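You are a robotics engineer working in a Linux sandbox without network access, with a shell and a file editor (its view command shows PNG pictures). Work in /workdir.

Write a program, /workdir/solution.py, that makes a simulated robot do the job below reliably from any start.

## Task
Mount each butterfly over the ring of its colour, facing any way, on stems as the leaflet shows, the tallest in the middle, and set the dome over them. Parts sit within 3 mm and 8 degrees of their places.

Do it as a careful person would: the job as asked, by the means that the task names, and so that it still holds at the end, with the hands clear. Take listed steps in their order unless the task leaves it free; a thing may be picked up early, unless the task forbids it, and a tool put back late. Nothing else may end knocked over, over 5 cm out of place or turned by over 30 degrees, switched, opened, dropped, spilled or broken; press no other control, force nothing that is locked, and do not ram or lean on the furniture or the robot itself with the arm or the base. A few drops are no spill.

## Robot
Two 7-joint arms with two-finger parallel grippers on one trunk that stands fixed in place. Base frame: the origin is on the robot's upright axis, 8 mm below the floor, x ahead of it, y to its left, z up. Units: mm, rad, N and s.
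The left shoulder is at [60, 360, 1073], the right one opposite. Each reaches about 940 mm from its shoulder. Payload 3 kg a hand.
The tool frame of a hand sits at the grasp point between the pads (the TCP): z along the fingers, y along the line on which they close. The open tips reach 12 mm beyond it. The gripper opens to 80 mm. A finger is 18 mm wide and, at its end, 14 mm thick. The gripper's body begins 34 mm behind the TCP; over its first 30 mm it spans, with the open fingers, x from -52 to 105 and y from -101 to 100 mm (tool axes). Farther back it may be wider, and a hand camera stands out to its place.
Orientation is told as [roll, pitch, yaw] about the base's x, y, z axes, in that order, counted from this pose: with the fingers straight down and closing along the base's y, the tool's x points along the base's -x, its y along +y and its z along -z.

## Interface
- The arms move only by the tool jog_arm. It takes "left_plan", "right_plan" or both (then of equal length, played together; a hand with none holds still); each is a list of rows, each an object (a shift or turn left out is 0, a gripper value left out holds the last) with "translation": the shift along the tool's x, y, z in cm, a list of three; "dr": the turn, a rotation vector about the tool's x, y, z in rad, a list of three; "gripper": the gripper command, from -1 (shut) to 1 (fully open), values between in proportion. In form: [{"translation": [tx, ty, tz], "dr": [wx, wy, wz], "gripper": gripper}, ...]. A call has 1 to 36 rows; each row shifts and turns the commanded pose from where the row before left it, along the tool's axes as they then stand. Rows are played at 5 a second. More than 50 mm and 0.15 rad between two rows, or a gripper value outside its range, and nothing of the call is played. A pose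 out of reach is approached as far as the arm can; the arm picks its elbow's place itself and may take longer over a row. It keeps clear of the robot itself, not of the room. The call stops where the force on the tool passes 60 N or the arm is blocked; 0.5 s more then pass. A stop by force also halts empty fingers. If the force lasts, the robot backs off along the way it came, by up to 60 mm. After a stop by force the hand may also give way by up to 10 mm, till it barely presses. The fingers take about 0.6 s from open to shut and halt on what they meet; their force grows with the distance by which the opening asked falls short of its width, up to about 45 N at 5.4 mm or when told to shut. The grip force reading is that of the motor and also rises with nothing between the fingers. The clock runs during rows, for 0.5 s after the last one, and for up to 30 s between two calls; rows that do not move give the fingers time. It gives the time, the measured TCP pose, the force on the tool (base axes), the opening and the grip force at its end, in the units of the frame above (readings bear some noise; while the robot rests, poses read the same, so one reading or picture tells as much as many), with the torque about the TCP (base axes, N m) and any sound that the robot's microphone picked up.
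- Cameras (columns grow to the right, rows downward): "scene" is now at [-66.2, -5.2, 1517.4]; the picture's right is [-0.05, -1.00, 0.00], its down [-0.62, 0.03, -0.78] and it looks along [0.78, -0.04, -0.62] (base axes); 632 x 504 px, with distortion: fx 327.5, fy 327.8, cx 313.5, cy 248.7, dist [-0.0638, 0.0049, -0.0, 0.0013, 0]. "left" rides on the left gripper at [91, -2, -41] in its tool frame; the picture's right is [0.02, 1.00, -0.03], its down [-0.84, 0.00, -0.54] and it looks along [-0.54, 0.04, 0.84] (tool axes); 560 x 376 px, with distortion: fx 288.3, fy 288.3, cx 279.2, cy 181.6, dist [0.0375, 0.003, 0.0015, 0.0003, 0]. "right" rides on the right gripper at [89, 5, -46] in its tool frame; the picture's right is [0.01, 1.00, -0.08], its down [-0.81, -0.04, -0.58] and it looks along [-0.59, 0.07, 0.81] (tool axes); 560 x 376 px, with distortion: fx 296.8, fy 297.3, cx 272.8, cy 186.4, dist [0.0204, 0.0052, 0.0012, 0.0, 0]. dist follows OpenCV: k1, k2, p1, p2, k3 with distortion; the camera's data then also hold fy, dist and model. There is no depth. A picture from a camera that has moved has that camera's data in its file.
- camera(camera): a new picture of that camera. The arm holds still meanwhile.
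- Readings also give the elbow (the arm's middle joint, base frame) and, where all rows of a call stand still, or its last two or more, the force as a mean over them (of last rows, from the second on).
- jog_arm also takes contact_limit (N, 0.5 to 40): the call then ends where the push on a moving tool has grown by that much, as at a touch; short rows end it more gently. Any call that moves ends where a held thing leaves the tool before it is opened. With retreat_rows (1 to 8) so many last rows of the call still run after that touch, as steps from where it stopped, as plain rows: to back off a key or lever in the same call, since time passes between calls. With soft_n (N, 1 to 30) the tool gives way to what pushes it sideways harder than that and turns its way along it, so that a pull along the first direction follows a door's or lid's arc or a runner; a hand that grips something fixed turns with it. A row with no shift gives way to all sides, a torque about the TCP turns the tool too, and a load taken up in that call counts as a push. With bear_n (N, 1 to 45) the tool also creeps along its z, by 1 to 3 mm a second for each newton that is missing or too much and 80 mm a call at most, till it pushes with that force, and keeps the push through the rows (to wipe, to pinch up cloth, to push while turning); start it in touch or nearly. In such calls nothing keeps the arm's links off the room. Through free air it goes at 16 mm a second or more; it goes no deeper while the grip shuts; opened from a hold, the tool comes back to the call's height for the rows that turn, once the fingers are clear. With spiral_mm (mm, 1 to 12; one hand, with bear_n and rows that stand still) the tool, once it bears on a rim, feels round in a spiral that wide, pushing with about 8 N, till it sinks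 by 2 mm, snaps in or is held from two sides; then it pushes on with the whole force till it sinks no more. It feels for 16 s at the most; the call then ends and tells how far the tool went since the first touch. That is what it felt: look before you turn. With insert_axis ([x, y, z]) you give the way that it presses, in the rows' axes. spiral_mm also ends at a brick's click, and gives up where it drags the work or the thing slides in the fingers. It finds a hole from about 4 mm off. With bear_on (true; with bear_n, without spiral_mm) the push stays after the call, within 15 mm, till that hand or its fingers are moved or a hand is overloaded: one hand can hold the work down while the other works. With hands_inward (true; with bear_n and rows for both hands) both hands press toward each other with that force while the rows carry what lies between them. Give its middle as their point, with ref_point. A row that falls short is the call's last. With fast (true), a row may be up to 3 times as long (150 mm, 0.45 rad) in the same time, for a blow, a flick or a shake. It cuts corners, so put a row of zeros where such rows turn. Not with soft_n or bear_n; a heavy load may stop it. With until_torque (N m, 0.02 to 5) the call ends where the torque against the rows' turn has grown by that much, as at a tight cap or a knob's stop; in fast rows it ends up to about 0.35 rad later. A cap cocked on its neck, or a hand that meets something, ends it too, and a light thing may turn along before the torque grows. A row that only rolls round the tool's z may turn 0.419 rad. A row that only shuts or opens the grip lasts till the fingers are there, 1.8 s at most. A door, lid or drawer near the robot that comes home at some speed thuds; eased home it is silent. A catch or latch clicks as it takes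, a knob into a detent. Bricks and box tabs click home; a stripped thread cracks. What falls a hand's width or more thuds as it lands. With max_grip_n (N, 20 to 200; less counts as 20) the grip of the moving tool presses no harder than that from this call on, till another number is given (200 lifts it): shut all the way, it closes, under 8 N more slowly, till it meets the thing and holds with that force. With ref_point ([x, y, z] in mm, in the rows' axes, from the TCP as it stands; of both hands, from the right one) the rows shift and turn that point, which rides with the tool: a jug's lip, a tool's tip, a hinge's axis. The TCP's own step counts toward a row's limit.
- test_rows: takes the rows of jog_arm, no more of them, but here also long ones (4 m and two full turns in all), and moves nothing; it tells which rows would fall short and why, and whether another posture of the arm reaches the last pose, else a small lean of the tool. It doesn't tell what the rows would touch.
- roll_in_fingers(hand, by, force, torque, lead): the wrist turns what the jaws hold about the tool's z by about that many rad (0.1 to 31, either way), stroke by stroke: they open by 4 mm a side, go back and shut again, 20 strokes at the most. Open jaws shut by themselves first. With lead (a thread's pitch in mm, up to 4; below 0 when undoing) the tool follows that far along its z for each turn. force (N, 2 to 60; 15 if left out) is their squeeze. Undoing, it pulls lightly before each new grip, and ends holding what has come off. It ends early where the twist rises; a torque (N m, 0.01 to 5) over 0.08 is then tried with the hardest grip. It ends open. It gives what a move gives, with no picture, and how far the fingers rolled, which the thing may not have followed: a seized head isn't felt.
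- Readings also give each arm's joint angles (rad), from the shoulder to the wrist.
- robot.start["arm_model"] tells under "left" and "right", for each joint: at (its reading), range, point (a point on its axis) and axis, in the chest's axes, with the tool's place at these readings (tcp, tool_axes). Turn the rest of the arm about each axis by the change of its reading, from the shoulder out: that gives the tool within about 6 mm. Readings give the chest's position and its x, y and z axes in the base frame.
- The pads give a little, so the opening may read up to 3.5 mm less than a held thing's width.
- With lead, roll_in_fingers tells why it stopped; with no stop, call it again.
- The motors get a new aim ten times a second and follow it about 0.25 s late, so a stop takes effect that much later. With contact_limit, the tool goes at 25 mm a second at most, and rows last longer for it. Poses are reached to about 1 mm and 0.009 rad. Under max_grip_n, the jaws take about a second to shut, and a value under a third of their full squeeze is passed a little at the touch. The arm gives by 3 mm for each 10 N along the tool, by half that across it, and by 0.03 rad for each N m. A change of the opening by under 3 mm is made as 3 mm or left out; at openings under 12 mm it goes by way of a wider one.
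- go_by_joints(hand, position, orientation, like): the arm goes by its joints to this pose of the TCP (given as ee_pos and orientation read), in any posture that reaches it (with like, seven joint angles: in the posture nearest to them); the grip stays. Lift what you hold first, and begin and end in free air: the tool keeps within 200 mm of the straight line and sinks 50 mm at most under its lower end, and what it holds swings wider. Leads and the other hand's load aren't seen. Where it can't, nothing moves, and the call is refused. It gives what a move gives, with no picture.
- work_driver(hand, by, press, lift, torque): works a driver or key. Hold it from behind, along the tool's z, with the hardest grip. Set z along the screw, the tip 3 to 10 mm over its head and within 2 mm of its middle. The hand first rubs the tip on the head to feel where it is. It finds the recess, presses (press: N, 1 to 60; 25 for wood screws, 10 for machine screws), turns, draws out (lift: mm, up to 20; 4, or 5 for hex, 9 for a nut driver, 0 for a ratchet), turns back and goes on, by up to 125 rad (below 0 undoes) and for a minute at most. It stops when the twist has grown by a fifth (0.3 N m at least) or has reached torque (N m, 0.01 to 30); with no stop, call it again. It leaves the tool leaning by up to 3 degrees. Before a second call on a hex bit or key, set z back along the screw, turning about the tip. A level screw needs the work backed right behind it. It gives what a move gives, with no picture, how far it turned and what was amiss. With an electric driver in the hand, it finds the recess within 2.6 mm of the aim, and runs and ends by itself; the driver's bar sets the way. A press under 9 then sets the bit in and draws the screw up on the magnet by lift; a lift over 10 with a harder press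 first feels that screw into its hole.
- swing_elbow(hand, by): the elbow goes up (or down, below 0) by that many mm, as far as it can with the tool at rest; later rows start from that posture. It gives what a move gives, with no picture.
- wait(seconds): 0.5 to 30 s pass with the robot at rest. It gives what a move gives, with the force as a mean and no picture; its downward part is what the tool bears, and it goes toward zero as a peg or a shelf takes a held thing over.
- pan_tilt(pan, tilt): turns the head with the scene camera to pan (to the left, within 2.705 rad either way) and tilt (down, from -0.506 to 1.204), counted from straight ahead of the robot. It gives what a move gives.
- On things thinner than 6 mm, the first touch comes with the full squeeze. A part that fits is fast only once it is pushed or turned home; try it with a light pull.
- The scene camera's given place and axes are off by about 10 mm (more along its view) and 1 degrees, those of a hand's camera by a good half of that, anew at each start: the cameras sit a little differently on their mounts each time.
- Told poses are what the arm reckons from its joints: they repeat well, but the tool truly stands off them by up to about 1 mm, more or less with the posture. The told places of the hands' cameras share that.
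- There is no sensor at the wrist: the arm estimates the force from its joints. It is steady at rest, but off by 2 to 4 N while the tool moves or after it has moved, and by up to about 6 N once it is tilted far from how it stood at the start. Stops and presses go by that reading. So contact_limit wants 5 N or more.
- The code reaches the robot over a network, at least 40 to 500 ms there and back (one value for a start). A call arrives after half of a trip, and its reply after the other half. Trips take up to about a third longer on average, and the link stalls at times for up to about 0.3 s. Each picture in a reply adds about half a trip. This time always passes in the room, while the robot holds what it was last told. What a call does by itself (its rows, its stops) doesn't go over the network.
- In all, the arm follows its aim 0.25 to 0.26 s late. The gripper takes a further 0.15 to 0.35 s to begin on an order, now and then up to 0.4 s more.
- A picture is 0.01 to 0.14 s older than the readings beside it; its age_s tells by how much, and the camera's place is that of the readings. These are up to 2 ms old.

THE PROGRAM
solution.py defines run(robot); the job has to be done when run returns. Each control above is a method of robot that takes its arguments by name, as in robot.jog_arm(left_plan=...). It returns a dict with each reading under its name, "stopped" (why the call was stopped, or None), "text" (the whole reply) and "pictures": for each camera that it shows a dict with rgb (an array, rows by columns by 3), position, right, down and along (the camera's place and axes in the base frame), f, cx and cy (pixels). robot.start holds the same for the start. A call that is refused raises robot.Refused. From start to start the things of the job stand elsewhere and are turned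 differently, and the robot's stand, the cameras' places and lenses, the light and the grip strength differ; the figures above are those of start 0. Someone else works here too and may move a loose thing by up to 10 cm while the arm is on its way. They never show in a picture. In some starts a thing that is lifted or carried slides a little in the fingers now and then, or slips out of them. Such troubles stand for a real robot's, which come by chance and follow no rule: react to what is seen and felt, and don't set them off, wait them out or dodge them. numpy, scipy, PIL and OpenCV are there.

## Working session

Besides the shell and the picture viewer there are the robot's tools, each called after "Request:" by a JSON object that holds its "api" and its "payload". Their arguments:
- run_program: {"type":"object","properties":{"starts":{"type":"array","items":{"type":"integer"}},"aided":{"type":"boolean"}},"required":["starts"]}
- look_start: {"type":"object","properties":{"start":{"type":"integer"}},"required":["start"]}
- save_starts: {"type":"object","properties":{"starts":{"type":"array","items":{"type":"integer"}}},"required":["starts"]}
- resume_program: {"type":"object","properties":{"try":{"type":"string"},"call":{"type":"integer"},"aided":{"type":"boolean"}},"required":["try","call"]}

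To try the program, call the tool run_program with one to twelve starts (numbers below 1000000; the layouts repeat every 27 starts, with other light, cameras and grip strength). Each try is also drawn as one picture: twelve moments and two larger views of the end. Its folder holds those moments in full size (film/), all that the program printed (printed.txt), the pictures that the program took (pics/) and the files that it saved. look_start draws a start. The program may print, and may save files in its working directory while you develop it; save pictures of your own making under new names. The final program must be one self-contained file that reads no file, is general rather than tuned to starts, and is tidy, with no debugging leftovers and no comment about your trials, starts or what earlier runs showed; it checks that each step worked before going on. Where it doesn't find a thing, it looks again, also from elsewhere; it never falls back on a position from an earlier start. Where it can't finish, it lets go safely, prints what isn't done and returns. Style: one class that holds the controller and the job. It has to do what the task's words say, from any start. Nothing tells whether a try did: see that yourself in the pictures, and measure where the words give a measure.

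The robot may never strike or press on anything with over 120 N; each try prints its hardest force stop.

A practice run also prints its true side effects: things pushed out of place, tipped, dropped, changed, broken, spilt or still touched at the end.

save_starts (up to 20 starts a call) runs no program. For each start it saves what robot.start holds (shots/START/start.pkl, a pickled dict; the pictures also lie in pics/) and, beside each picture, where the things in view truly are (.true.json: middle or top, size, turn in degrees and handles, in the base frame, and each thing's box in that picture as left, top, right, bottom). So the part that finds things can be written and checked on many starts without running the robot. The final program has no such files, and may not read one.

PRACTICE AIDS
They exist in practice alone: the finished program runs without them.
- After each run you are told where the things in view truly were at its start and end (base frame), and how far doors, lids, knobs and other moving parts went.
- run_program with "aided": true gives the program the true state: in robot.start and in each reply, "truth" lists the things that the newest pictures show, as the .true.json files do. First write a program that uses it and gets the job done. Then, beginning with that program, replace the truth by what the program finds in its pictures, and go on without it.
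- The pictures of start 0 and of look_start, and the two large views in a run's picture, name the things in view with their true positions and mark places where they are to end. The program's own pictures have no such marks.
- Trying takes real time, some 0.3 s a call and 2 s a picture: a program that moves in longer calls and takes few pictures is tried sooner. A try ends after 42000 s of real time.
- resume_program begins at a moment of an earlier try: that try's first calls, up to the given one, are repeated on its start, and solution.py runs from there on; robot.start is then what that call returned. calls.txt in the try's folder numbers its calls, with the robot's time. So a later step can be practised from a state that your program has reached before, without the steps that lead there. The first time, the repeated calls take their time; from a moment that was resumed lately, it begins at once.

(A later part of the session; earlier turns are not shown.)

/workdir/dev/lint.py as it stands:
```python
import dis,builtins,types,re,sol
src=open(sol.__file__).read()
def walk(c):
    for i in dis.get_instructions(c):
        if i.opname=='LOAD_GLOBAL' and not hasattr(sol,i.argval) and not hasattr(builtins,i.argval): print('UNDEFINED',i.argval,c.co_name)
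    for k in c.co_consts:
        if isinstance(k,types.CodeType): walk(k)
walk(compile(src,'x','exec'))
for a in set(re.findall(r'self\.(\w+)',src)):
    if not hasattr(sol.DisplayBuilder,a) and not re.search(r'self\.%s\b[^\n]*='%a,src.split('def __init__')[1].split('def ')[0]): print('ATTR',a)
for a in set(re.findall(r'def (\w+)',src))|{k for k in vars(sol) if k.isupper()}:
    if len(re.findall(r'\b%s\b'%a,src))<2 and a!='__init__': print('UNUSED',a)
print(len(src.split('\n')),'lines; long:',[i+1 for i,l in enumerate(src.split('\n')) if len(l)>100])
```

View /workdir/pics/a.png

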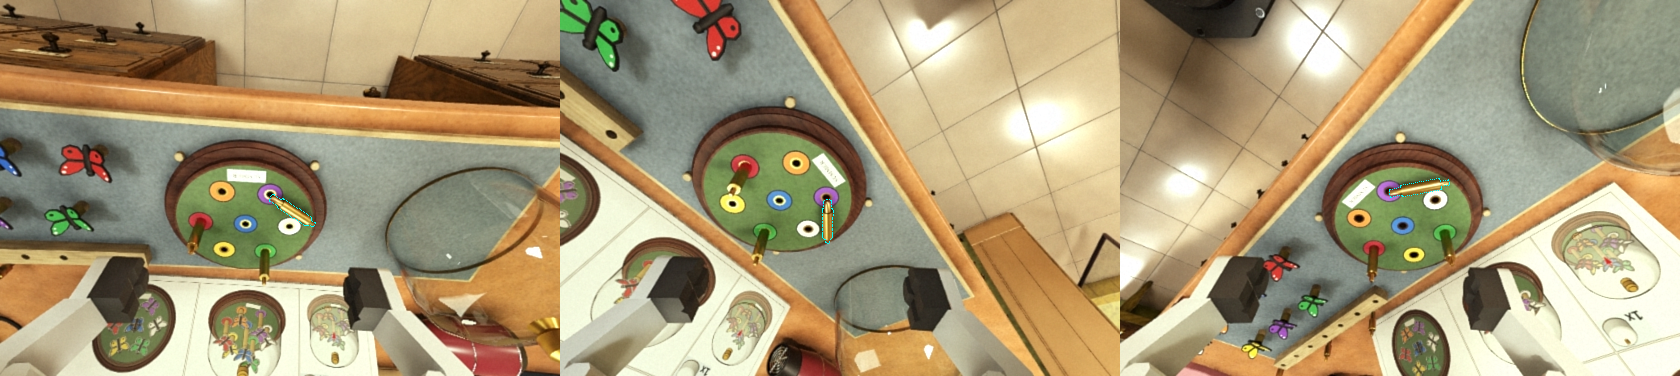

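```bash
cd /workdir && cat mk.sh && wc -l src/*.py && cat src/a_head.py src/b_more.py
```

```text
cd /workdir; cat src/*.py > dev/sol.py; python -m py_compile dev/sol.py || exit 1
if [ "$1" = final ]; then cp dev/sol.py solution.py; else cat > solution.py <<'F'
import sys; sys.path.insert(0,'/workdir/dev')
import sol, wrap
def run(robot): wrap.main(robot,sol)
F
fi
cd dev; python lint.py
  254 src/a_head.py
   71 src/b_more.py
  165 src/c_see.py
  142 src/d_find.py
  102 src/e_plan.py
  105 src/f_move.py
  270 src/g_job.py
 1109 total
"""Assemble the butterfly display: stems into the plinth, butterflies onto them, the dome on top.

Lengths are in mm and angles in rad. Poses are 4 x 4 matrices in the base frame. The kit's
measures are nominal; its true scale and every place are measured in the pictures.
"""
import colorsys
from itertools import product
from types import SimpleNamespace

import cv2
import numpy as np
from numpy.linalg import inv, norm
from scipy.ndimage import maximum_filter
from scipy.optimize import linear_sum_assignment
from scipy.spatial.distance import cdist
from scipy.spatial.transform import Rotation

UP = np.array([0.0, 0.0, 1.0])
HANDS = ("left", "right")

# The leaflet's plan, and the hue (degrees) of each colour but white.
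STEM_OF_RING = {"blue": "tall", "green": "medium", "red": "medium", "purple": "medium",
                "white": "short", "yellow": "short", "orange": "short"}
HUES = {"red": 5, "orange": 32, "yellow": 54, "green": 125, "blue": 222, "purple": 295}

# The kit. The plinth's origin is the middle of its felt, with x away from the label; a stem's
# is the shoulder that it sits on; a butterfly's is its foot, with y along its body; the dome's
# is the middle of its rim. Turned shapes are lists of (radius, bottom, top).
PLINTH_RADIUS, FELT_RADIUS, RING_RADIUS, DOME_STEP = 94, 76.3, 12.3, 7
RINGS = np.array([(0, 0, 0)] + [(49.8 * np.cos(a), 49.8 * np.sin(a), 0)
                                for a in np.radians(np.arange(30, 360, 60))])
# Level tops in the plinth's frame, lowest first: (x from, to, y from, to, z).
DESK, TRAY = (-145, 400, -900, 900, -33.3), (-107, 107, -416, 323, -21.7)
RACK = (66, 91, -405, -124, -7.8)
STEM_LENGTHS = {"short": 16, "medium": 39, "tall": 62}
STEM_RADIUS, TENON, PIN = 5.75, 12, 9.5
TURNED = {kind: [(3.9, -TENON, 0), (STEM_RADIUS, 0, length), (2.5, length, length + PIN - 1)]
          for kind, length in STEM_LENGTHS.items()}
TURNED["dome"] = TURNED["knob"] = [(11.75, 116, 117), (11.75, 126, 139), (8.5, 143, 144)]
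WINGS = [[(3.4, 1.7), (13.8, 0.7), (17.9, 5.2), (20.3, 11.5), (19.3, 14.8), (14.6, 14.5),
          (8.2, 10.7), (3.5, 6.2)],
         [(2.9, -7), (5.6, -12.7), (10.2, -14.8), (14.5, -11.8), (15.7, -6.7), (13.1, -2.6),
          (2.9, -1.7)]]
WING_ROOT, WING_SLOPE = 14.9, 0.32
DOME_RADIUS, KNOB = 84, 132
LEAFLET_LEAN, LEAFLET_ASPECT = 0.47, 0.72
CLUTTER_FREE, CLUTTER_HEIGHT = (-400, 150, -490, 430), 35

# How to hold a part: its width, the play of each open finger, and the heights to take it at.
GRIPS = {"short": (11.5, 6, (11, 14)), "medium": (11.5, 6, (27, 36)), "tall": (11.5, 6, (48, 58)),
         "butterfly": (32, 5, (15,)), "dome": (23.5, 12, (131,))}

# The robot. Boxes are (x from, to, |y| from, to, z from, to) in the tool's frame; the fingers'
# count from the pads' faces and the camera's from its lens.
DOWNWARD = np.diag([-1.0, 1.0, -1.0, 1.0])
UPPER_ARM, FOREARM, FOREARM_KINK, WRIST_OFFSET, HAND_LENGTH, REACH = 326.6, 392.8, 0.21, 88, 207, 711
FINGER_BOXES = np.array([(-9, 9, 0, 14, -14, 12), (-10.5, 10.5, 0, 26, -34, -14)])
HAND_BOXES = np.array([(-21, 21, -102, 102, -80, -34), (-32, 32, -102, 102, -103, -80),
                       (-52, -21, -17, 17, -82, -44), (21, 80, -15, 15, -100, -64),
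                       (-50, 50, -90, 90, -260, -103)])
CAMERA_BOX = np.array([(-18, 24, -28, 28, -42, 1)])
PAD_POINT = 7
PARKED = {"left": (300, 600, 1180), "right": (300, -600, 1180)}

# Each hand's survey views: the place along the tray, and the heading, dip and distance to it.
STATIONS = {"left": [(0, 0.9, 1.3, 270), (270, 0.3, 0.9, 350), (200, -1.0, 1.0, 350),
                     (0, -1.5, 1.25, 290), (-150, -0.6, 0.7, 340)],
            "right": [(-60, 0.7, 0.75, 330), (-230, 1.5, 1.3, 290), (-230, 0.0, 0.7, 340),
                      (-410, 0.2, 0.95, 310), (-370, -1.0, 1.1, 300)]}

# How to look for a part: by brass or not, heights over the ground, size, places to try, leeway.
SEARCHES = {("butterfly", False): (False, [25], 28, 12, (4.5, 4.5, 0)),
            ("butterfly", True): (False, [12], 28, 4, (9, 9, 0)),
            ("dome", False): (True, [122, 134], 20, 4, (6, 6, 0)),
            **{(kind, False): (True, [20], 11, 20, (3, 3, 0)) for kind in STEM_LENGTHS},
            **{(kind, True): (True, [6], 11, 8, (0, 3, length / 2 + 3))
               for kind, length in STEM_LENGTHS.items()}}
BUTTERFLY_FALLS = [(0, 0.98, 0), (0, -0.98, 0), (1.05, 0, 0), (-1.05, 0, 0), (0, np.pi, 0)]

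# Kinds of edge: the picture's layer, and weights for samples inside, on and outside the edge,
# scaled so that a plain edge answers with 1 or more.
BRASS_EDGE, PAINT_EDGE, FELT_EDGE, BRASS_LINE = range(4)
EDGE_LAYER = np.array([0, 1, 2, 0])
EDGE_TAPS = np.array([(12, 0, -12), (3, 0, -3), (8, 0, -8), (-15, 30, -15)])
EDGE_GAPS = np.array([1, 1, 1, 2])


def frame(position=(0, 0, 0), turn=(0, 0, 0)):
    """The pose with this position and rotation vector."""
    pose = np.eye(4)
    pose[:3, :3] = Rotation.from_rotvec(turn).as_matrix()
    pose[:3, 3] = position
    return pose


def transform(pose, points):
    return np.asarray(points, float) @ pose[:3, :3].T + pose[:3, 3]


def unit(vectors):
    return vectors / np.maximum(norm(vectors, axis=-1, keepdims=True), 1e-9)


def dot(first, second):
    return (first * second).sum(-1, keepdims=True)


def yaw_of(pose):
    return np.arctan2(pose[1, 0], pose[0, 0])


def raised(pose, height):
    return frame(height * UP) @ pose


def lattice(xs, ys, zs):
    """All points with these coordinates, as an array indexed by x, y and z."""
    return np.stack(np.meshgrid(xs, ys, zs, indexing="ij"), -1).astype(float)


def around(reach, step):
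    return step * np.arange(-round(reach / step), round(reach / step) + 1)


def camera_pose(picture):
    axes = np.column_stack([picture["right"], picture["down"], picture["along"]])
    return frame(picture["position"], Rotation.from_matrix(axes).as_rotvec())


def project(view, points):
    """The pixels at which a view shows these points."""
    local = (points - view.pose[:3, 3]) @ view.pose[:3, :3]
    depth = np.maximum(local[..., 2], 1.0)
    x, y = local[..., 0] / depth, local[..., 1] / depth
    k1, k2, p1, p2, k3 = view.dist
    r2 = np.minimum(x * x + y * y, 2.5)
    gain = 1 + r2 * (k1 + r2 * (k2 + r2 * k3)) + np.clip(2 * (p1 * y + p2 * x), -0.1, 0.1)
    return np.stack([x * gain + p2 * r2, y * gain + p1 * r2], -1) * view.focal + view.centre


def sample(image, pixels):
    """The image's values at these pixels; NaN outside of it."""
    flat = pixels.reshape(len(pixels), -1, 2).astype(np.float32)
    values = cv2.remap(image, flat, None, cv2.INTER_LINEAR, borderValue=(np.nan,) * 4)
    return values.reshape(pixels.shape[:-1] + image.shape[2:])


def edge_answer(view, pixels, normals, kinds, gap):
    """How strongly edges of the given kinds and normals show at the pixels (tries x edges x 2)."""
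    answer = 0
    for side, weight in zip((-gap, 0, gap), EDGE_TAPS[kinds].T):
        if weight.any():
            layers = sample(view.layers, pixels + side * EDGE_GAPS[kinds, None] * normals)
            answer = answer + weight * layers[:, np.arange(len(kinds)), EDGE_LAYER[kinds]]
    return answer


def edges(points, along, outward, kind):
    """Rows of an outline: a point, the edge's direction, the way out of the shape, the kind."""
    return np.column_stack([*np.broadcast_arrays(points, along, outward),
                            np.full(len(points), kind)])


def compass(count, first=0.0):
    angles = first + np.arange(count) * 2 * np.pi / count
    return np.column_stack([np.cos(angles), np.sin(angles), np.zeros(count)])


def circle_edges(middle, radius, count, kind):
    outward = compass(count)
    return edges(middle + radius * outward, np.cross(UP, outward), outward, kind)


def turned_edges(sections, eye):
    """The silhouette of a turned brass shape, as seen from the eye."""
    rows = []
    for radius, bottom, top in sections:
        heights = np.linspace(bottom + 1, top - 1, int((top - bottom) / 2))[:, None]
        half = np.arccos(radius / max(np.hypot(*eye[:2]), radius))
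        for angle in np.arctan2(eye[1], eye[0]) + np.array([-half, half]):
            outward = compass(1, angle)
            rows.append(edges(radius * outward + heights * UP, UP, outward, BRASS_EDGE))
        rows += [circle_edges(z * UP, radius, int(4 * radius), BRASS_EDGE) for z in (bottom, top)]
    rows = np.vstack(rows)
    beside = rows[:, :3] + 0.3 * rows[:, 6:9]
    slant = (beside - eye)[:, :2] / ((beside - eye)[:, 2:] + 1e-9)
    nearest = beside[:, 2] - (beside[:, :2] * slant).sum(1) / (slant ** 2).sum(1)
    free = np.ones(len(rows), bool)
    for radius, bottom, top in sections:
        rise = np.clip(nearest, bottom, top) - beside[:, 2]
        free &= norm(beside[:, :2] + slant * rise[:, None], axis=1) > radius
    return rows[free]


def wing_edges():
    """The borders of a butterfly's four coloured fields."""
    rows = []
    for wing, side in product(WINGS, (1, -1)):
        corners = np.array([(side * x, y, WING_ROOT + WING_SLOPE * x) for x, y in wing])
        for start, end in zip(corners, corners[1:]):
            count = round(norm(end - start) / 2)
            points = start + (np.arange(count)[:, None] + 0.5) / count * (end - start)
            along = unit(end - start)
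            outward = side * np.cross(along, (-side * WING_SLOPE, 0, 1))
            rows.append(edges(points, along, outward, PAINT_EDGE))
    return np.vstack(rows)


PAINTED = {"butterfly": wing_edges(),
           "plinth": np.vstack([circle_edges(ring + 0.7 * UP, RING_RADIUS, 28, PAINT_EDGE)
                                for ring in RINGS]
                               + [circle_edges(0, FELT_RADIUS, 90, FELT_EDGE)])}
PAINTED["dome"] = PAINTED["rim"] = circle_edges(1.5 * UP, DOME_RADIUS, 120, BRASS_LINE)


def plinth_colours(rgb):
    """Layers in which green felt, dark wood and bright rings differ under any light."""
    red, green, blue = np.moveaxis(rgb, -1, 0)
    total = red + green + blue + 60
    return np.stack([np.clip(4 * (2 * green - red - blue) / total, -0.6, 1),
                     np.clip(4 * (green - red) / total, -0.6, 0.3),
                     0.8 * np.log(rgb.max(-1) + 30)], -1)


def match_plinth(view, xs, ys, zs):
    """The score and pose of the best match of a drawn plinth over a grid of places."""
    step = xs[1] - xs[0]
    patch = lattice(around(90, step), around(90, step), [0])[:, :, 0]
    radius, half = norm(patch, axis=-1), len(patch) // 2
    disc = (radius < 90).astype(np.float32)
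    drawings = {}
    for yaw in np.radians(np.arange(-30, 30, 5)):
        ring = norm(patch[:, :, None] - transform(frame(turn=yaw * UP), RINGS), axis=-1).min(-1)
        rgb = np.full(patch.shape, (75, 40, 30), np.float32)
        rgb[radius < FELT_RADIUS] = (100, 135, 70)
        rgb[ring < RING_RADIUS] = (205, 190, 180)
        rgb[ring < 5] = (40, 30, 20)
        layers = plinth_colours(cv2.GaussianBlur(rgb, (0, 0), 0.7))
        layers = (layers - layers[disc > 0].mean(0)) * disc[..., None]
        drawings[yaw] = layers / norm(layers)
    best = (0, None)
    for z in zs:
        grid = lattice(xs, ys, [z])[:, :, 0]
        seen = plinth_colours(np.nan_to_num(sample(view.rgb, project(view, grid)), nan=90))
        variance = (cv2.filter2D((seen ** 2).sum(-1), -1, disc)
                    - (cv2.filter2D(seen, -1, disc) ** 2).sum(-1) / disc.sum())
        spread = np.sqrt(np.maximum(variance, 0) + 0.05 * disc.sum())[half:-half, half:-half]
        for yaw, drawing in drawings.items():
            _, score, _, (column, row) = cv2.minMaxLoc(
                cv2.matchTemplate(seen, drawing, cv2.TM_CCORR) / spread)
            if score > best[0]:
                best = (score, frame(grid[row + half, column + half], yaw * UP))
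    return best


def motion_rows(line, pivot):
    """How far each edge moves outward (px) with shifts along and turns about a pivot's axes."""
    slopes = line.slopes @ pivot[:3, :3]
    return np.column_stack([slopes, np.cross(transform(inv(pivot), line.points), slopes)])


def robust_step(rows, lines, state, freedom):
    """A least-squares step onto the measured edges that heeds no strays, and the agreeing share."""
    offsets = np.concatenate([line.offsets for line in lines])
    plain = np.concatenate([line.weights for line in lines])
    rows, pull = rows * freedom, state / np.maximum(freedom, 1e-9)
    misses = offsets
    for width in (3, 1.5, 1, 0.7, 0.7):
        weighted = rows.T * (4 * plain / (1 + (misses / width) ** 2) ** 2)
        step = np.linalg.solve(weighted @ rows + np.eye(len(pull)), weighted @ offsets - pull)
        misses = offsets - rows @ step
    return step * freedom, plain[abs(misses) < 1].sum() / (len(plain) + 5)


def stem_balls(kind):
    return np.array([(0, 0, z, radius) for radius, bottom, top in TURNED[kind]
                     for z in np.linspace(bottom + 2, top - 1, int((top - bottom) / 4) + 1)])


def butterfly_balls():
    wings = [(side * x, y, WING_ROOT + WING_SLOPE * x - 1, 4) for side in (1, -1) for x, y in
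             ((7, 3), (8, 9), (13, 12), (19, 13), (18, 7), (13, 3), (7, -4), (13, -5), (13, -11),
              (8, -12))]
    body = [(0, y, 17, 3.5) for y in around(13, 6.5)]
    return np.array(wings + body + [(0, 0, 5, 6.5), (0, 0, 10, 6.5)])


def dome_balls():
    hoops = [(81, z) for z in range(4, 80, 15)] + [(76, 90), (66, 101), (52, 108), (30, 113)]
    return np.array([(*(radius * way + z * UP), 5) for radius, z in hoops for way in compass(32)]
                    + [(0, 0, 132, 14)])


def leaflet_balls(right, left):
    """Spheres just behind the face of the leaflet that stands between two points."""
    across, width = left - right, norm(left - right)
    foot = frame((left + right) / 2, np.arctan2(-across[0], across[1]) * UP)
    face = lattice([6], around(width / 2 - 5, 14), np.arange(5, LEAFLET_ASPECT * width, 14))
    points = transform(foot @ frame(turn=(0, LEAFLET_LEAN, 0)), face.reshape(-1, 3))
    return np.column_stack([points, np.full(len(points), 14)])


BALLS = {"butterfly": butterfly_balls(), "dome": dome_balls(),
         **{kind: stem_balls(kind) for kind in STEM_LENGTHS}}


class DisplayBuilder:
    """Finds the kit, plans each grasp, and builds the display step by step."""

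    def __init__(self, robot):
        self.robot = robot
        self.reading = robot.start
        self.mounts = {camera: np.zeros(6) for camera in (*HANDS, "scene")}
        self.scale = 1.0
        self.parts = []
        self.plinth = None
        self.leaflet = np.zeros((0, 4))
        self.held = None
        self.working = None
        self.shoulders, self.lenses = {}, {}
        for hand in HANDS:
            self.shoulders[hand] = np.add(robot.start["chest position"], np.dot(
                robot.start["arm_model"][hand]["point"][0], robot.start["chest axes"]))
            self.lenses[hand] = inv(self.tool(hand)) @ camera_pose(robot.start["pictures"][hand])
```

```bash
cd /workdir && cat src/c_see.py src/d_find.py
```

```text
    # ---- Seeing -------------------------------------------------------------------------------

    def photograph(self, camera):
        """Take a picture, with its layers of brassiness and lightness; fingers are blanked."""
        picture = self.robot.camera(camera=camera)["pictures"][camera]
        view = SimpleNamespace(
            camera=camera, rgb=np.asarray(picture["rgb"], np.float32), shift=np.zeros(3),
            told=camera_pose(picture),
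            focal=np.array([picture["f"], picture.get("fy", picture["f"])]),
            centre=np.array([picture["cx"], picture["cy"]]), dist=picture.get("dist", [0] * 5))
        self.place_camera(view)
        red, green, blue = np.moveaxis(view.rgb, -1, 0)
        layers = [(np.minimum(red, green) - blue) / (green + blue + 25),
                  np.log(view.rgb.max(-1) + 40), (green - red) / (green + red + 20)]
        view.layers = cv2.GaussianBlur(np.dstack(layers), (0, 0), 0.8)
        if camera in HANDS:
            blank = np.zeros(red.shape, np.uint8)
            half = self.reading[camera + "_width"] / 2
            for side, (thick, back, front) in product((1, -1), ((15, -14, 13), (27, -34, -13))):
                corners = lattice((-11, 11), (side * (half - 1), side * (half + thick)),
                                  (back, front)).reshape(-1, 3)
                pixels = project(view, transform(self.tool(camera), corners))
                cv2.fillConvexPoly(blank, cv2.convexHull(pixels.astype(np.int32)), 1)
            view.layers[blank > 0] = np.nan
        return view

    def place_camera(self, view):
        view.pose = frame(view.shift) @ view.told @ frame(*self.mounts[view.camera].reshape(2, 3))

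    def balls(self, thing):
        """Spheres (x, y, z, radius) that fill a thing where it is."""
        balls = self.scale * BALLS[thing.kind]
        return np.column_stack([transform(thing.pose, balls[:, :3]), balls[:, 3]])

    def outline(self, thing, view):
        """The edges of a thing that a view should show, leaving out those that parts cover."""
        eye = view.pose[:3, 3]
        rows = [PAINTED[thing.kind]] if thing.kind in PAINTED else []
        if thing.kind in TURNED:
            sections = [s for s in TURNED[thing.kind] if s[1] >= 0 or not thing.seated]
            rows.append(turned_edges(sections, transform(inv(thing.pose), eye) / self.scale))
        rows = np.vstack(rows)
        points, kinds = transform(thing.pose, self.scale * rows[:, :3]), rows[:, 9].astype(int)
        pixels = project(view, points)
        shown = np.isfinite(sample(view.layers, pixels)[:, 0])
        rays, ranges = unit(points - eye), norm(points - eye, axis=1)
        for other in self.parts:
            if other is not thing and other.kind != "dome":
                balls = self.balls(other)
                depth = rays @ (balls[:, :3] - eye).T
                crossed = ((balls[:, :3] - eye) ** 2).sum(1) - depth ** 2 < (balls[:, 3] + 1) ** 2
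                alike = (kinds == BRASS_EDGE)[:, None]
                shown &= ~(crossed & (alike | (depth < ranges[:, None]))).any(1)
        slopes = (project(view, points[:, None] + 0.1 * np.eye(3)) - pixels[:, None]) / 0.1
        along, outward = (np.einsum("ni,nij->nj", rows[:, k:k + 3] @ thing.pose[:3, :3].T, slopes)
                          for k in (3, 6))
        normals = unit(along[:, ::-1] * (1, -1))
        normals *= np.sign((normals * outward).sum(1))[:, None]
        return SimpleNamespace(points=points[shown], kinds=kinds[shown], pixels=pixels[shown],
                               normals=normals[shown], count=shown.sum(), total=len(rows),
                               slopes=np.einsum("nij,nj->ni", slopes, normals)[shown])

    def likeness(self, things, views, shifts=np.zeros((1, 3)), gap=1.5):
        """For each shift, the evidence (above 0: for) that the views show the things there."""
        score = np.zeros(len(shifts))
        for thing, view in product(things, views):
            line = self.outline(thing, view)
            if line.count:
                pixels = project(view, line.points + shifts[:, None])
                answer = np.clip(edge_answer(view, pixels, line.normals, line.kinds, gap), -0.5, 1)
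                score += np.nansum(answer - 0.4, axis=1)
        return score

    def slide(self, thing, views, shifts, gap=2.0):
        """Move a thing by whichever shift suits the views best, and give that likeness."""
        shifts = shifts.reshape(-1, 3)
        scores = self.likeness([thing], views, shifts, gap)
        thing.pose = frame(shifts[scores.argmax()]) @ thing.pose
        return scores.max()

    def choose(self, thing, views, poses, shifts=np.zeros(3)):
        """Give a thing the pose, among these shifted along their axes, that suits the views best."""
        tried = []
        for thing.pose in poses:
            tried.append((self.slide(thing, views, shifts @ thing.pose[:3, :3].T), thing.pose))
        score, thing.pose = max(tried, key=lambda pair: pair[0])
        return score

    def edge_offsets(self, thing, view, span):
        """A thing's outline, with how far outward (px) and how plainly each edge is seen."""
        line = self.outline(thing, view)
        line.offsets = line.weights = np.zeros(line.count)
        if line.count:
            steps = around(span + 0.5, 0.5)
            pixels = line.pixels + steps[:, None, None] * line.normals
            answer = np.nan_to_num(edge_answer(view, pixels, line.normals, line.kinds, 1.25))
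            before, middle, after = answer[:-2], answer[1:-1], answer[2:]
            peaks = np.where((middle >= before) & (middle > after), np.maximum(middle, 0), 0)
            best = (np.sqrt(peaks) * np.exp(-0.5 * (steps[1:-1, None] / span) ** 2)).argmax(0)
            at = (best, np.arange(line.count))
            bend = np.maximum(2 * middle[at] - before[at] - after[at], 1e-6)
            line.offsets = steps[best + 1] + np.clip((after[at] - before[at]) / bend, -1, 1) / 4
            line.weights = np.clip(1.5 * peaks[at] - 0.3, 0, 1)
        return line

    def fit(self, thing, views, freedom, pivot=None, spans=(4, 3, 2, 2)):
        """Fit a thing's pose to its edges, and give the share of them that then agree.

        freedom tells how far it may be off along and about the axes of the pivot.
        """
        pivot = thing.pose if pivot is None else pivot
        start, state = inv(pivot) @ thing.pose, np.zeros(7)
        for span in spans:
            lines = [self.edge_offsets(thing, view, span) for view in views]
            rows = np.vstack([np.column_stack([motion_rows(line, pivot), line.kinds != BRASS_LINE])
                              for line in lines])
            step, agreed = robust_step(rows, lines, state, np.append(freedom, 0.5))
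            state[:6] += step[:6]
            thing.pose = pivot @ frame(state[:3], state[3:6]) @ start
        return agreed

    def calibrate(self, marks, views):
        """Fit the marks, the kit's scale and the cameras' seats on the hands to all views."""
        sizes = [6] * (len(HANDS) + len(marks)) + [3] * len(views) + [1, len(HANDS)]
        slots = np.split(np.arange(sum(sizes)), np.cumsum(sizes)[:-1])
        mark_slots, view_slots = slots[2:2 + len(marks)], slots[2 + len(marks):-2]
        freedom = np.concatenate([(6, 6, 8, 0.015, 0.015, 0.015) * len(HANDS),
                                  (20, 20, 20, 0, 0, 0.3) * len(marks), [0.3] * 3 * len(views),
                                  [0.05], [0.5] * len(HANDS)])
        for span in (4, 3, 2):
            lines, blocks = [], []
            for (mark, mark_slot), (view, view_slot) in product(zip(marks, mark_slots),
                                                                zip(views, view_slots)):
                line, hand = self.edge_offsets(mark, view, span), HANDS.index(view.camera)
                block = np.zeros((line.count, len(freedom)))
                block[:, slots[hand]] = -motion_rows(line, view.pose)
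                block[:, mark_slot] = motion_rows(line, mark.pose)
                block[:, view_slot] = -line.slopes
                block[:, slots[-2][0]] = (line.slopes * (line.points - mark.pose[:3, 3])).sum(1)
                block[:, slots[-1][hand]] = 1
                lines.append(line)
                blocks.append(block)
            state = np.concatenate([*(self.mounts[hand] for hand in HANDS), [0] * 6 * len(marks),
                                    *(view.shift for view in views), [0] * (1 + len(HANDS))])
            step, agreed = robust_step(np.vstack(blocks), lines, state, freedom)
            self.scale *= 1 + step[slots[-2][0]]
            for hand, slot in zip(HANDS, slots):
                self.mounts[hand] += step[slot]
            for mark, slot in zip(marks, mark_slots):
                mark.pose = mark.pose @ frame(*step[slot].reshape(2, 3))
            for view, slot in zip(views, view_slots):
                view.shift += step[slot]
                self.place_camera(view)
        return agreed

    def align(self, view, marks):
        """Shift a view's camera till the known marks lie where it shows them."""
        shifts = lattice(around(16, 1.6), around(16, 1.6), around(9, 9)).reshape(-1, 3)
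        shifts = shifts @ view.pose[:3, :3].T
        scores = self.likeness(marks, [view], shifts, 2.0)
        if scores.max() > 10:
            view.shift -= shifts[scores.argmax()]
            self.place_camera(view)
        return scores.max() > 10

    # ---- Finding the kit ----------------------------------------------------------------------

    def on_kit(self, points):
        """Where points given in the plinth's nominal frame are."""
        return transform(self.plinth.pose, self.scale * np.asarray(points, float))

    def in_kit(self, points):
        return transform(inv(self.plinth.pose), points) / self.scale

    def over(self, top, points, margin=0):
        x, y, _ = np.moveaxis(self.in_kit(points), -1, 0)
        return np.minimum(np.minimum(x - top[0], top[1] - x),
                          np.minimum(y - top[2], top[3] - y)) > -margin

    def ground(self, points, margin=0):
        """The height of the desk, tray, rack or plinth under the points."""
        height = DESK[4]
        for top in (TRAY, RACK):
            height = np.where(self.over(top, points, margin), top[4], height)
        radius = norm(self.in_kit(points)[..., :2], axis=-1) - margin
        height = np.select([radius < DOME_RADIUS - 3, radius < PLINTH_RADIUS], [0, -DOME_STEP],
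                           height)
        return self.plinth.pose[2, 3] + self.scale * height

    def views_of(self, point, views, most=5):
        """The nearest views that show a point."""
        showing = [view for view in views
                   if np.isfinite(sample(view.layers, project(view, point[None]))).all()]
        return sorted(showing, key=lambda view: norm(view.pose[:3, 3] - point))[:most]

    def spots(self, views, brass, heights, size, count):
        """Places where the views agree on a blob of brass, or else of thin dark lines."""
        cues = []
        for view in views:
            layers = np.nan_to_num(view.layers)
            if brass:
                layer = cv2.blur(layers[..., 0], (3, 3))
                broad = cv2.morphologyEx(layer, cv2.MORPH_OPEN, np.ones((2 * size + 9,) * 2))
                cue = 10 * (layer - np.maximum(broad, np.percentile(layer, 80)))
            else:
                cue = 2 * cv2.morphologyEx(layers[..., 1], cv2.MORPH_BLACKHAT, np.ones((9, 9)))
            cue = np.clip(cue - 0.2, 0, 1) + 0 * view.layers[..., 0]
            for balls in (self.balls(part) for part in self.parts if part.kind != "dome"):
                depths = np.maximum(transform(inv(view.pose), balls[:, :3])[:, 2], 50)
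                for pixel, radius in zip(project(view, balls[:, :3]).astype(int).tolist(),
                                         (balls[:, 3] + 2) * view.focal[0] / depths):
                    cv2.circle(cue, pixel, round(radius), np.nan, -1)
            cues.append(cue)
        floor = self.on_kit(lattice(np.arange(-150, 260, 2), np.arange(-600, 460, 2), [0])[:, :, 0])
        floor[..., 2] = self.ground(floor)
        floor[..., 2] -= self.over(RACK, floor) * self.scale * TENON
        found = []
        for height in heights:
            grid, total, weight = floor + self.scale * height * UP, 0, 0.5
            for view, cue in zip(views, cues):
                values = sample(cue, project(view, grid))
                near = np.minimum(400 / norm(grid - view.pose[:3, 3], axis=-1), 1) ** 4
                total = total + near * np.nan_to_num(values)
                weight = weight + near * np.isfinite(values)
            blob = (cv2.GaussianBlur(total / weight, (0, 0), size / 8)
                    - 0.8 * cv2.GaussianBlur(total / weight, (0, 0), size / 3))
            peaks = blob == maximum_filter(blob, size // 2)
            found += zip(blob[peaks], grid[peaks])
        spots = []
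        for _, spot in sorted(found, key=lambda peak: -peak[0])[:3 * count]:
            if all(norm((spot - other)[:2]) > size / 2 for other in spots):
                spots.append(spot)
        return spots[:count]

    def guesses(self, kind, spot, fallen):
        """The poses in which a part may rest at a spot."""
        levels = sorted(set(self.ground(spot + 6 * compass(4)).round(1)))
        turns = [frame(turn=yaw * UP) for yaw in np.radians(np.arange(0, 360, 10))]
        if kind == "dome":
            return [frame(spot - KNOB * self.scale * UP)]
        if kind == "butterfly":
            return [frame(spot) @ turn @ frame(turn=fall) @ frame(-18 * self.scale * UP)
                    for fall in (BUTTERFLY_FALLS if fallen else [(0, 0, 0)]) for turn in turns]
        if fallen:
            lying = frame(turn=(0, np.pi / 2, 0)) @ frame(-STEM_LENGTHS[kind] / 2 * UP)
            return [frame((*spot[:2], z + STEM_RADIUS)) @ turn @ lying
                    for z in levels for turn in turns]
        rack = self.on_kit((0, 0, RACK[4]))[2]
        return [frame((*spot[:2], z + self.scale * TENON * (abs(z - rack) > 0.2))) for z in levels]

    def detect(self, kinds, views, fallen=False):
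        """Add to the known parts those of these kinds that the views show."""
        kinds, hopefuls = list(kinds), []
        brass, heights, size, count, leeway = SEARCHES[kinds[0], fallen]
        for spot in self.spots(views, brass, heights, size, count):
            near = self.views_of(spot, views)
            for kind in sorted(set(kinds)) if len(near) > 1 else ():
                part = SimpleNamespace(kind=kind, colour=None, done=False,
                                       seated=not fallen and bool(self.over(RACK, spot)))
                shifts = lattice(*(around(reach, 1.5) for reach in SEARCHES[kind, fallen][-1]))
                score = self.choose(part, near[:3], self.guesses(kind, spot, fallen), shifts)
                if score > -5 or kind == "dome":
                    self.settle(part, near)
                    hopefuls.append((part, near))
        while kinds and hopefuls:
            scores = [self.likeness([part], near)[0] for part, near in hopefuls]
            part, near = hopefuls.pop(int(np.argmax(scores)))
            if max(scores) > 30 and self.settle(part, near) > (0.4 if part.kind == "dome" else 0.55):
                self.parts.append(part)
                kinds.remove(part.kind)
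                hopefuls = [hopeful for hopeful in hopefuls if hopeful[0].kind in kinds
                            and norm(hopeful[0].pose[:2, 3] - part.pose[:2, 3]) > 10]

    def settle(self, part, views):
        if part.kind == "dome":
            knob, rim = (SimpleNamespace(kind=kind, pose=part.pose) for kind in ("knob", "rim"))
            self.slide(knob, views, lattice(around(8, 2), around(8, 2), around(14, 2)))
            rim.pose = knob.pose
            self.slide(rim, views, lattice(around(21, 1.5), around(21, 1.5), around(6, 3)))
            top = transform(knob.pose, KNOB * self.scale * UP)
            lean = np.cross(UP, unit(top - rim.pose[:3, 3]))
            tries = [frame(top, lean + more) @ frame(-KNOB * self.scale * UP) for more in
                     lattice(around(0.06, 0.02), around(0.06, 0.02), [0]).reshape(-1, 3)]
            self.choose(part, views, tries)
            return self.fit(part, views, (5, 5, 5, 0.1, 0.1, 0))
        lean = 0.15 * (part.pose[2, 2] < 0.99)
        return self.fit(part, views, (4, 4, 4, lean, lean, 0.2 * (part.kind == "butterfly")))

    def find_leaflet(self, views):
        """Find the leaflet by the pale line of its foot, to keep the hands off it."""
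        xs, ys = np.arange(90, 260, 2), np.arange(-420, 360, 4)
        floor = self.on_kit(lattice(xs, ys, [DESK[4]])[:, :, 0])
        seen = np.ma.masked_invalid([sample(view.rgb + 0 * view.layers, project(view, floor))
                                     for view in views])
        paleness = np.log(np.ma.median(seen, axis=0).filled(0).min(-1) + 20)
        rise = np.clip(paleness[4:] - paleness[:-4], 0, 0.4) - 0.2
        best = (5, None)
        for row, slope in product(range(8, len(rise)), around(0.25, 0.01)):
            rows = np.clip(np.rint(row + slope * ys / 2).astype(int), 0, len(rise) - 1)
            sums = np.cumsum(rise[rows, np.arange(len(ys))])
            last = (sums - np.minimum.accumulate(sums)).argmax()
            first = sums[:last + 1].argmin()
            if sums[last] - sums[first] > best[0]:
                best = (sums[last] - sums[first], floor[rows[[first, last]] + 2, [first, last]])
        if best[1] is not None:
            self.leaflet = leaflet_balls(*best[1])
```

```bash
cd /workdir && cat src/e_plan.py src/f_move.py
```

```text
    # ---- Planning -----------------------------------------------------------------------------

    def posture(self, hand, tools):
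        """For tool poses, with the elbow up: the reach to spare, and the wrist's bend and roll."""
        x, z = tools[..., :3, 0], tools[..., :3, 2]
        flange = tools[..., :3, 3] - HAND_LENGTH * z - self.shoulders[hand]
        forearm = unit(flange)
        for _ in range(4):
            outward = unit(forearm - z * dot(forearm, z))
            wrist = flange - WRIST_OFFSET * outward
            span, line = norm(wrist, axis=-1, keepdims=True), unit(wrist)
            cosine = (span ** 2 + FOREARM ** 2 - UPPER_ARM ** 2) / (2 * span * FOREARM)
            dip = FOREARM_KINK + np.arccos(np.clip(cosine, -1, 1))
            forearm = line * np.cos(dip) + unit(line * line[..., 2:] - UP) * np.sin(dip)
        bend = np.arccos(dot(forearm, z)) * (dot(outward, line) > 0)
        roll = np.arctan2(dot(np.cross(outward, x), z), -dot(outward, x))
        roll = (roll * (1 if hand == "right" else -1) + 2.36) % (2 * np.pi) - 2.36
        return REACH - span[..., 0], bend[..., 0], roll[..., 0]

    def effort(self, hand, tools):
        """How awkward tool poses are for an arm; infinite where it can't take them."""
        spare, bend, roll = self.posture(hand, tools)
        effort = (np.maximum(1 - spare / 25, 0) ** 2 + 0.15 * roll ** 2
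                  + 8 * np.maximum(0.55 - bend, 0) ** 2)
        return np.where((spare > 0) & (bend > 0.3) & (-1.8 < roll) & (roll < 3.4), effort, np.inf)

    def obstacles(self, *but):
        return np.vstack([self.leaflet] + [self.balls(part) for part in self.parts
                                           if not any(part is other for other in but)])

    def clearance(self, hand, tool, opening, obstacles):
        """The least gap between the hand and the obstacles or, but for its fingers, the ground."""
        lens = np.repeat(self.lenses[hand][:3, 3] * (1, 0, 1), 2)
        boxes = np.vstack([FINGER_BOXES + np.repeat((0, opening / 2, 0), 2), HAND_BOXES,
                           CAMERA_BOX + lens])
        middles, halves = (boxes[:, 1::2] + boxes[:, ::2]) / 2, (boxes[:, 1::2] - boxes[:, ::2]) / 2
        near = obstacles[norm(obstacles[:, :3] - transform(tool, -110 * UP), axis=1) < 220]
        local = transform(inv(tool), near[:, :3])
        local[:, 1] = abs(local[:, 1])
        gaps = norm(np.maximum(abs(local[:, None] - middles) - halves, 0), axis=-1) - near[:, 3:]
        skin = lattice((-1, 1), around(1, 0.25), (-1, 1)).reshape(-1, 1, 3)
        skin = transform(tool, middles[1:] + halves[1:] * skin)
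        floor = self.ground(skin, 4) + CLUTTER_HEIGHT * ~self.over(CLUTTER_FREE, skin)
        heights = (skin[..., 2] - floor)[self.over(DESK, skin, 30)]
        return min(gaps.min(initial=99), heights.min(initial=99))

    def approach_cost(self, hand, tool, opening, obstacles):
        """The cost of coming straight down to a tool pose; infinite if that can't be done."""
        cost = float(self.effort(hand, np.array([tool, raised(tool, 45)])).max())
        gap = 99
        for height in (0, 12, 28, 60, 120):
            if np.isfinite(cost) and gap > 2.5:
                gap = min(gap, self.clearance(hand, raised(tool, height), opening, obstacles))
        return cost + 4 * max(1 - gap / 12, 0) ** 2 if gap > 2.5 else np.inf

    def hidden_share(self, hand, tool, part, obstacles):
        """The share of a part that obstacles overlap in the view from above a grasp."""
        eye = (raised(tool, 35) @ self.lenses[hand])[:3, 3]
        others = obstacles[len(self.leaflet):]
        depth = unit(self.balls(part)[:, :3] - eye) @ (others[:, :3] - eye).T
        miss = ((others[:, :3] - eye) ** 2).sum(1) - depth ** 2
        return (miss < (others[:, 3] + 4) ** 2).any(1).mean()

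    def plan(self, part, start, goal, seat=None):
        """The cheapest way for one hand to take a part at one pose and put it at another.

        The part may arrive turned any way about the upright. None if there is no way.
        """
        width, play, heights = GRIPS[part.kind]
        opening = self.scale * width + 2 * play
        obstacles = self.obstacles(part, seat)
        turns = [frame(turn=angle * UP) for angle in np.radians(np.arange(0, 360, 10))]
        spins = turns if part.kind != "butterfly" and start[2, 2] > 0.9 else turns[::18]
        goals = [frame(goal[:3, 3]) @ turn @ frame(-goal[:3, 3]) @ goal for turn in turns]
        options = sorted((2.5 * tilt ** 2 + 0.5 * abs(tilt) + 0.4 * rank
                          + 0.3 * (hand != self.working), hand, tilt, height)
                         for hand, tilt, (rank, height)
                         in product(HANDS, np.radians(around(130, 5)), enumerate(heights))
                         if abs(tilt) < 0.9 or start[2, 2] < 0.9)
        best = SimpleNamespace(cost=np.inf)
        for cost, hand, tilt, height in options:
            grip = frame(self.scale * height * UP, (0, tilt, 0)) @ DOWNWARD @ frame(-PAD_POINT * UP)
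            ends = []
            for poses, wide in ((start @ spins, opening), (goals, opening - play)):
                tools, least, chosen = poses @ grip, best.cost - cost, None
                efforts = self.effort(hand, tools)
                for index in np.argsort(efforts):
                    if efforts[index] < least and tools[index][2, 2] < -0.2:
                        price = self.approach_cost(hand, tools[index], wide, obstacles)
                        if price < least and not ends:
                            price += self.hidden_share(hand, tools[index], part, obstacles)
                        if price < least:
                            least, chosen = price, tools[index]
                if chosen is None:
                    break
                ends.append(chosen)
                cost += least
            else:
                best = SimpleNamespace(cost=cost, hand=hand, part=part, grip=grip, opening=opening,
                                       pick=ends[0], place=ends[1])
        return best if np.isfinite(best.cost) else None

    # ---- Moving -------------------------------------------------------------------------------

    def tool(self, hand):
        turn = Rotation.from_euler("xyz", self.reading[hand + "_orientation"]).as_rotvec()
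        return frame(self.reading[hand + "_ee_pos"], turn) @ DOWNWARD

    def coordinates(self, hand, tool):
        """A tool's position, lean and yaw, the yaw counted within the wrist's range."""
        axis = np.cross(tool[:3, 2], UP)
        lean = unit(axis) * np.arctan2(norm(axis), -tool[2, 2])
        level = frame(turn=-lean) @ tool @ DOWNWARD
        away = tool[:3, 3] - self.shoulders[hand]
        middle = np.arctan2(away[1], away[0]) + (np.pi / 4 if hand == "right" else -np.pi / 4)
        yaw = middle + (yaw_of(level) - middle + np.pi) % (2 * np.pi) - np.pi
        return np.array([*tool[:3, 3], *lean, yaw])

    def between(self, hand, start, end, stride=45):
        """Tool poses from after one up to another, no more than a row's length apart."""
        first, last = self.coordinates(hand, start), self.coordinates(hand, end)
        change = last - first
        count = 1 + int(max(norm(change[:3]) / stride, (norm(change[3:6]) + abs(change[6])) / 0.14))
        return [frame(at[:3], at[3:6]) @ frame(turn=at[6] * UP) @ DOWNWARD
                for at in np.linspace(first, last, count + 1)[1:]]

    def play(self, hand, poses, opening=None, rest=0, **options):
        """Lead the tool through these poses; tell whether it got there without a stop."""
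        steps = [inv(before) @ after for before, after in zip([self.tool(hand), *poses], poses)]
        rows = [{"translation": (step[:3, 3] / 10).tolist(),
                 "dr": Rotation.from_matrix(step[:3, :3]).as_rotvec().tolist()}
                for step in steps + [np.eye(4)] * rest]
        if opening is not None:
            rows[0]["gripper"] = float(np.clip(opening / 40 - 1, -1, 1))
        for first in range(0, len(rows), 36):
            self.reading = self.robot.jog_arm(**{hand + "_plan": rows[first:first + 36]}, **options)
            if self.reading["stopped"]:
                return False
        return True

    def go(self, hand, *tools, stride=45, **options):
        """Move by way of these poses, through free air."""
        poses = [pose for start, end in zip([self.tool(hand), *tools], tools)
                 for pose in self.between(hand, start, end, stride)]
        arrived = self.play(hand, poses, **options)
        self.check_hold()
        if not arrived:
            raise RuntimeError(f"the {hand} arm was stopped: {self.reading['stopped']}")

    def check_hold(self):
        if self.held and self.reading[self.held.hand + "_width"] < 3:
            kind, self.held = self.held.part.kind, None
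            raise RuntimeError(f"the {kind} part left the fingers")

    def overhead(self, hand, tool, height):
        """The pose at a height over a tool pose, drawn in as far as the arm's reach asks."""
        tool = raised(tool, max(height - tool[2, 3], 0))
        inward = unit((self.shoulders[hand] - tool[:3, 3]) * (1, 1, 0))
        return frame(inward * max(-1.1 * self.posture(hand, tool)[0], 0)) @ tool

    def is_free(self, hand, tool, margin):
        """Whether the hand, and what it holds, keeps this margin at a pose."""
        load = self.held.part if self.held else None
        obstacles = self.obstacles(load)
        gap = self.clearance(hand, tool, self.reading[hand + "_width"], obstacles)
        if load:
            balls = self.balls(SimpleNamespace(kind=load.kind, pose=tool @ self.held.pose))
            gaps = cdist(balls[:, :3], obstacles[:, :3]) - balls[:, 3:] - obstacles[:, 3]
            gap = gaps.min(initial=gap)
        return gap > margin

    def travel(self, hand, goal, opening=None):
        """Go up, across at the lowest safe height, and down to a pose."""
        start = self.tool(hand)
        hanging = norm(self.held.pose[:3, 3]) + TENON if self.held else 15
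        lowest = max(self.plinth.pose[2, 3] + 70 + hanging, min(start[2, 3], goal[2, 3]))
        for height in lowest + np.arange(0, 260, 20):
            corners = [self.overhead(hand, pose, height) for pose in (start, goal)]
            if all(self.is_free(hand, pose, 15) for pose in self.between(hand, *corners, 20)):
                break
        self.go(hand, *corners, goal, opening=opening, rest=1)

    def work_with(self, hand):
        """Give the work to a hand (or to none); the other goes back out of the way."""
        if self.working not in (None, hand):
            self.travel(self.working, frame(PARKED[self.working]) @ DOWNWARD)
        self.working = hand

    def look(self, hand, target, heading, dip, distance, lowest=150):
        """A picture of a place from about the given direction; None if the arm can't get there."""
        lens, tries = self.lenses[hand], []
        for veer, sink, back, squint in product(around(1.2, 0.2), np.arange(0, 0.7, 0.15),
                                                (0, 0.15, 0.3, 0.5), (0, 0.2)):
            aim = frame(target, (heading + veer) * UP) @ frame(turn=(0, dip - sink, 0))
            eye = transform(aim, (-distance * (1 + back), 0, 0))
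            tilt = dip - sink - squint - np.arcsin(lens[2, 2])
            tool = (frame(eye, (heading + veer) * UP) @ frame(turn=(0, tilt, 0)) @ DOWNWARD
                    @ frame(-lens[:3, 3]))
            if min(tool[2, 3], eye[2]) > self.plinth.pose[2, 3] + lowest:
                tries.append((abs(veer) + 2 * sink + 2 * back + 2 * squint, tool))
        for _, tool in sorted(tries, key=lambda pair: pair[0]):
            if np.isfinite(self.effort(hand, tool)) and self.is_free(hand, tool, 20):
                self.work_with(hand)
                self.travel(hand, tool, opening=80)
                return self.photograph(hand)
        return None
```

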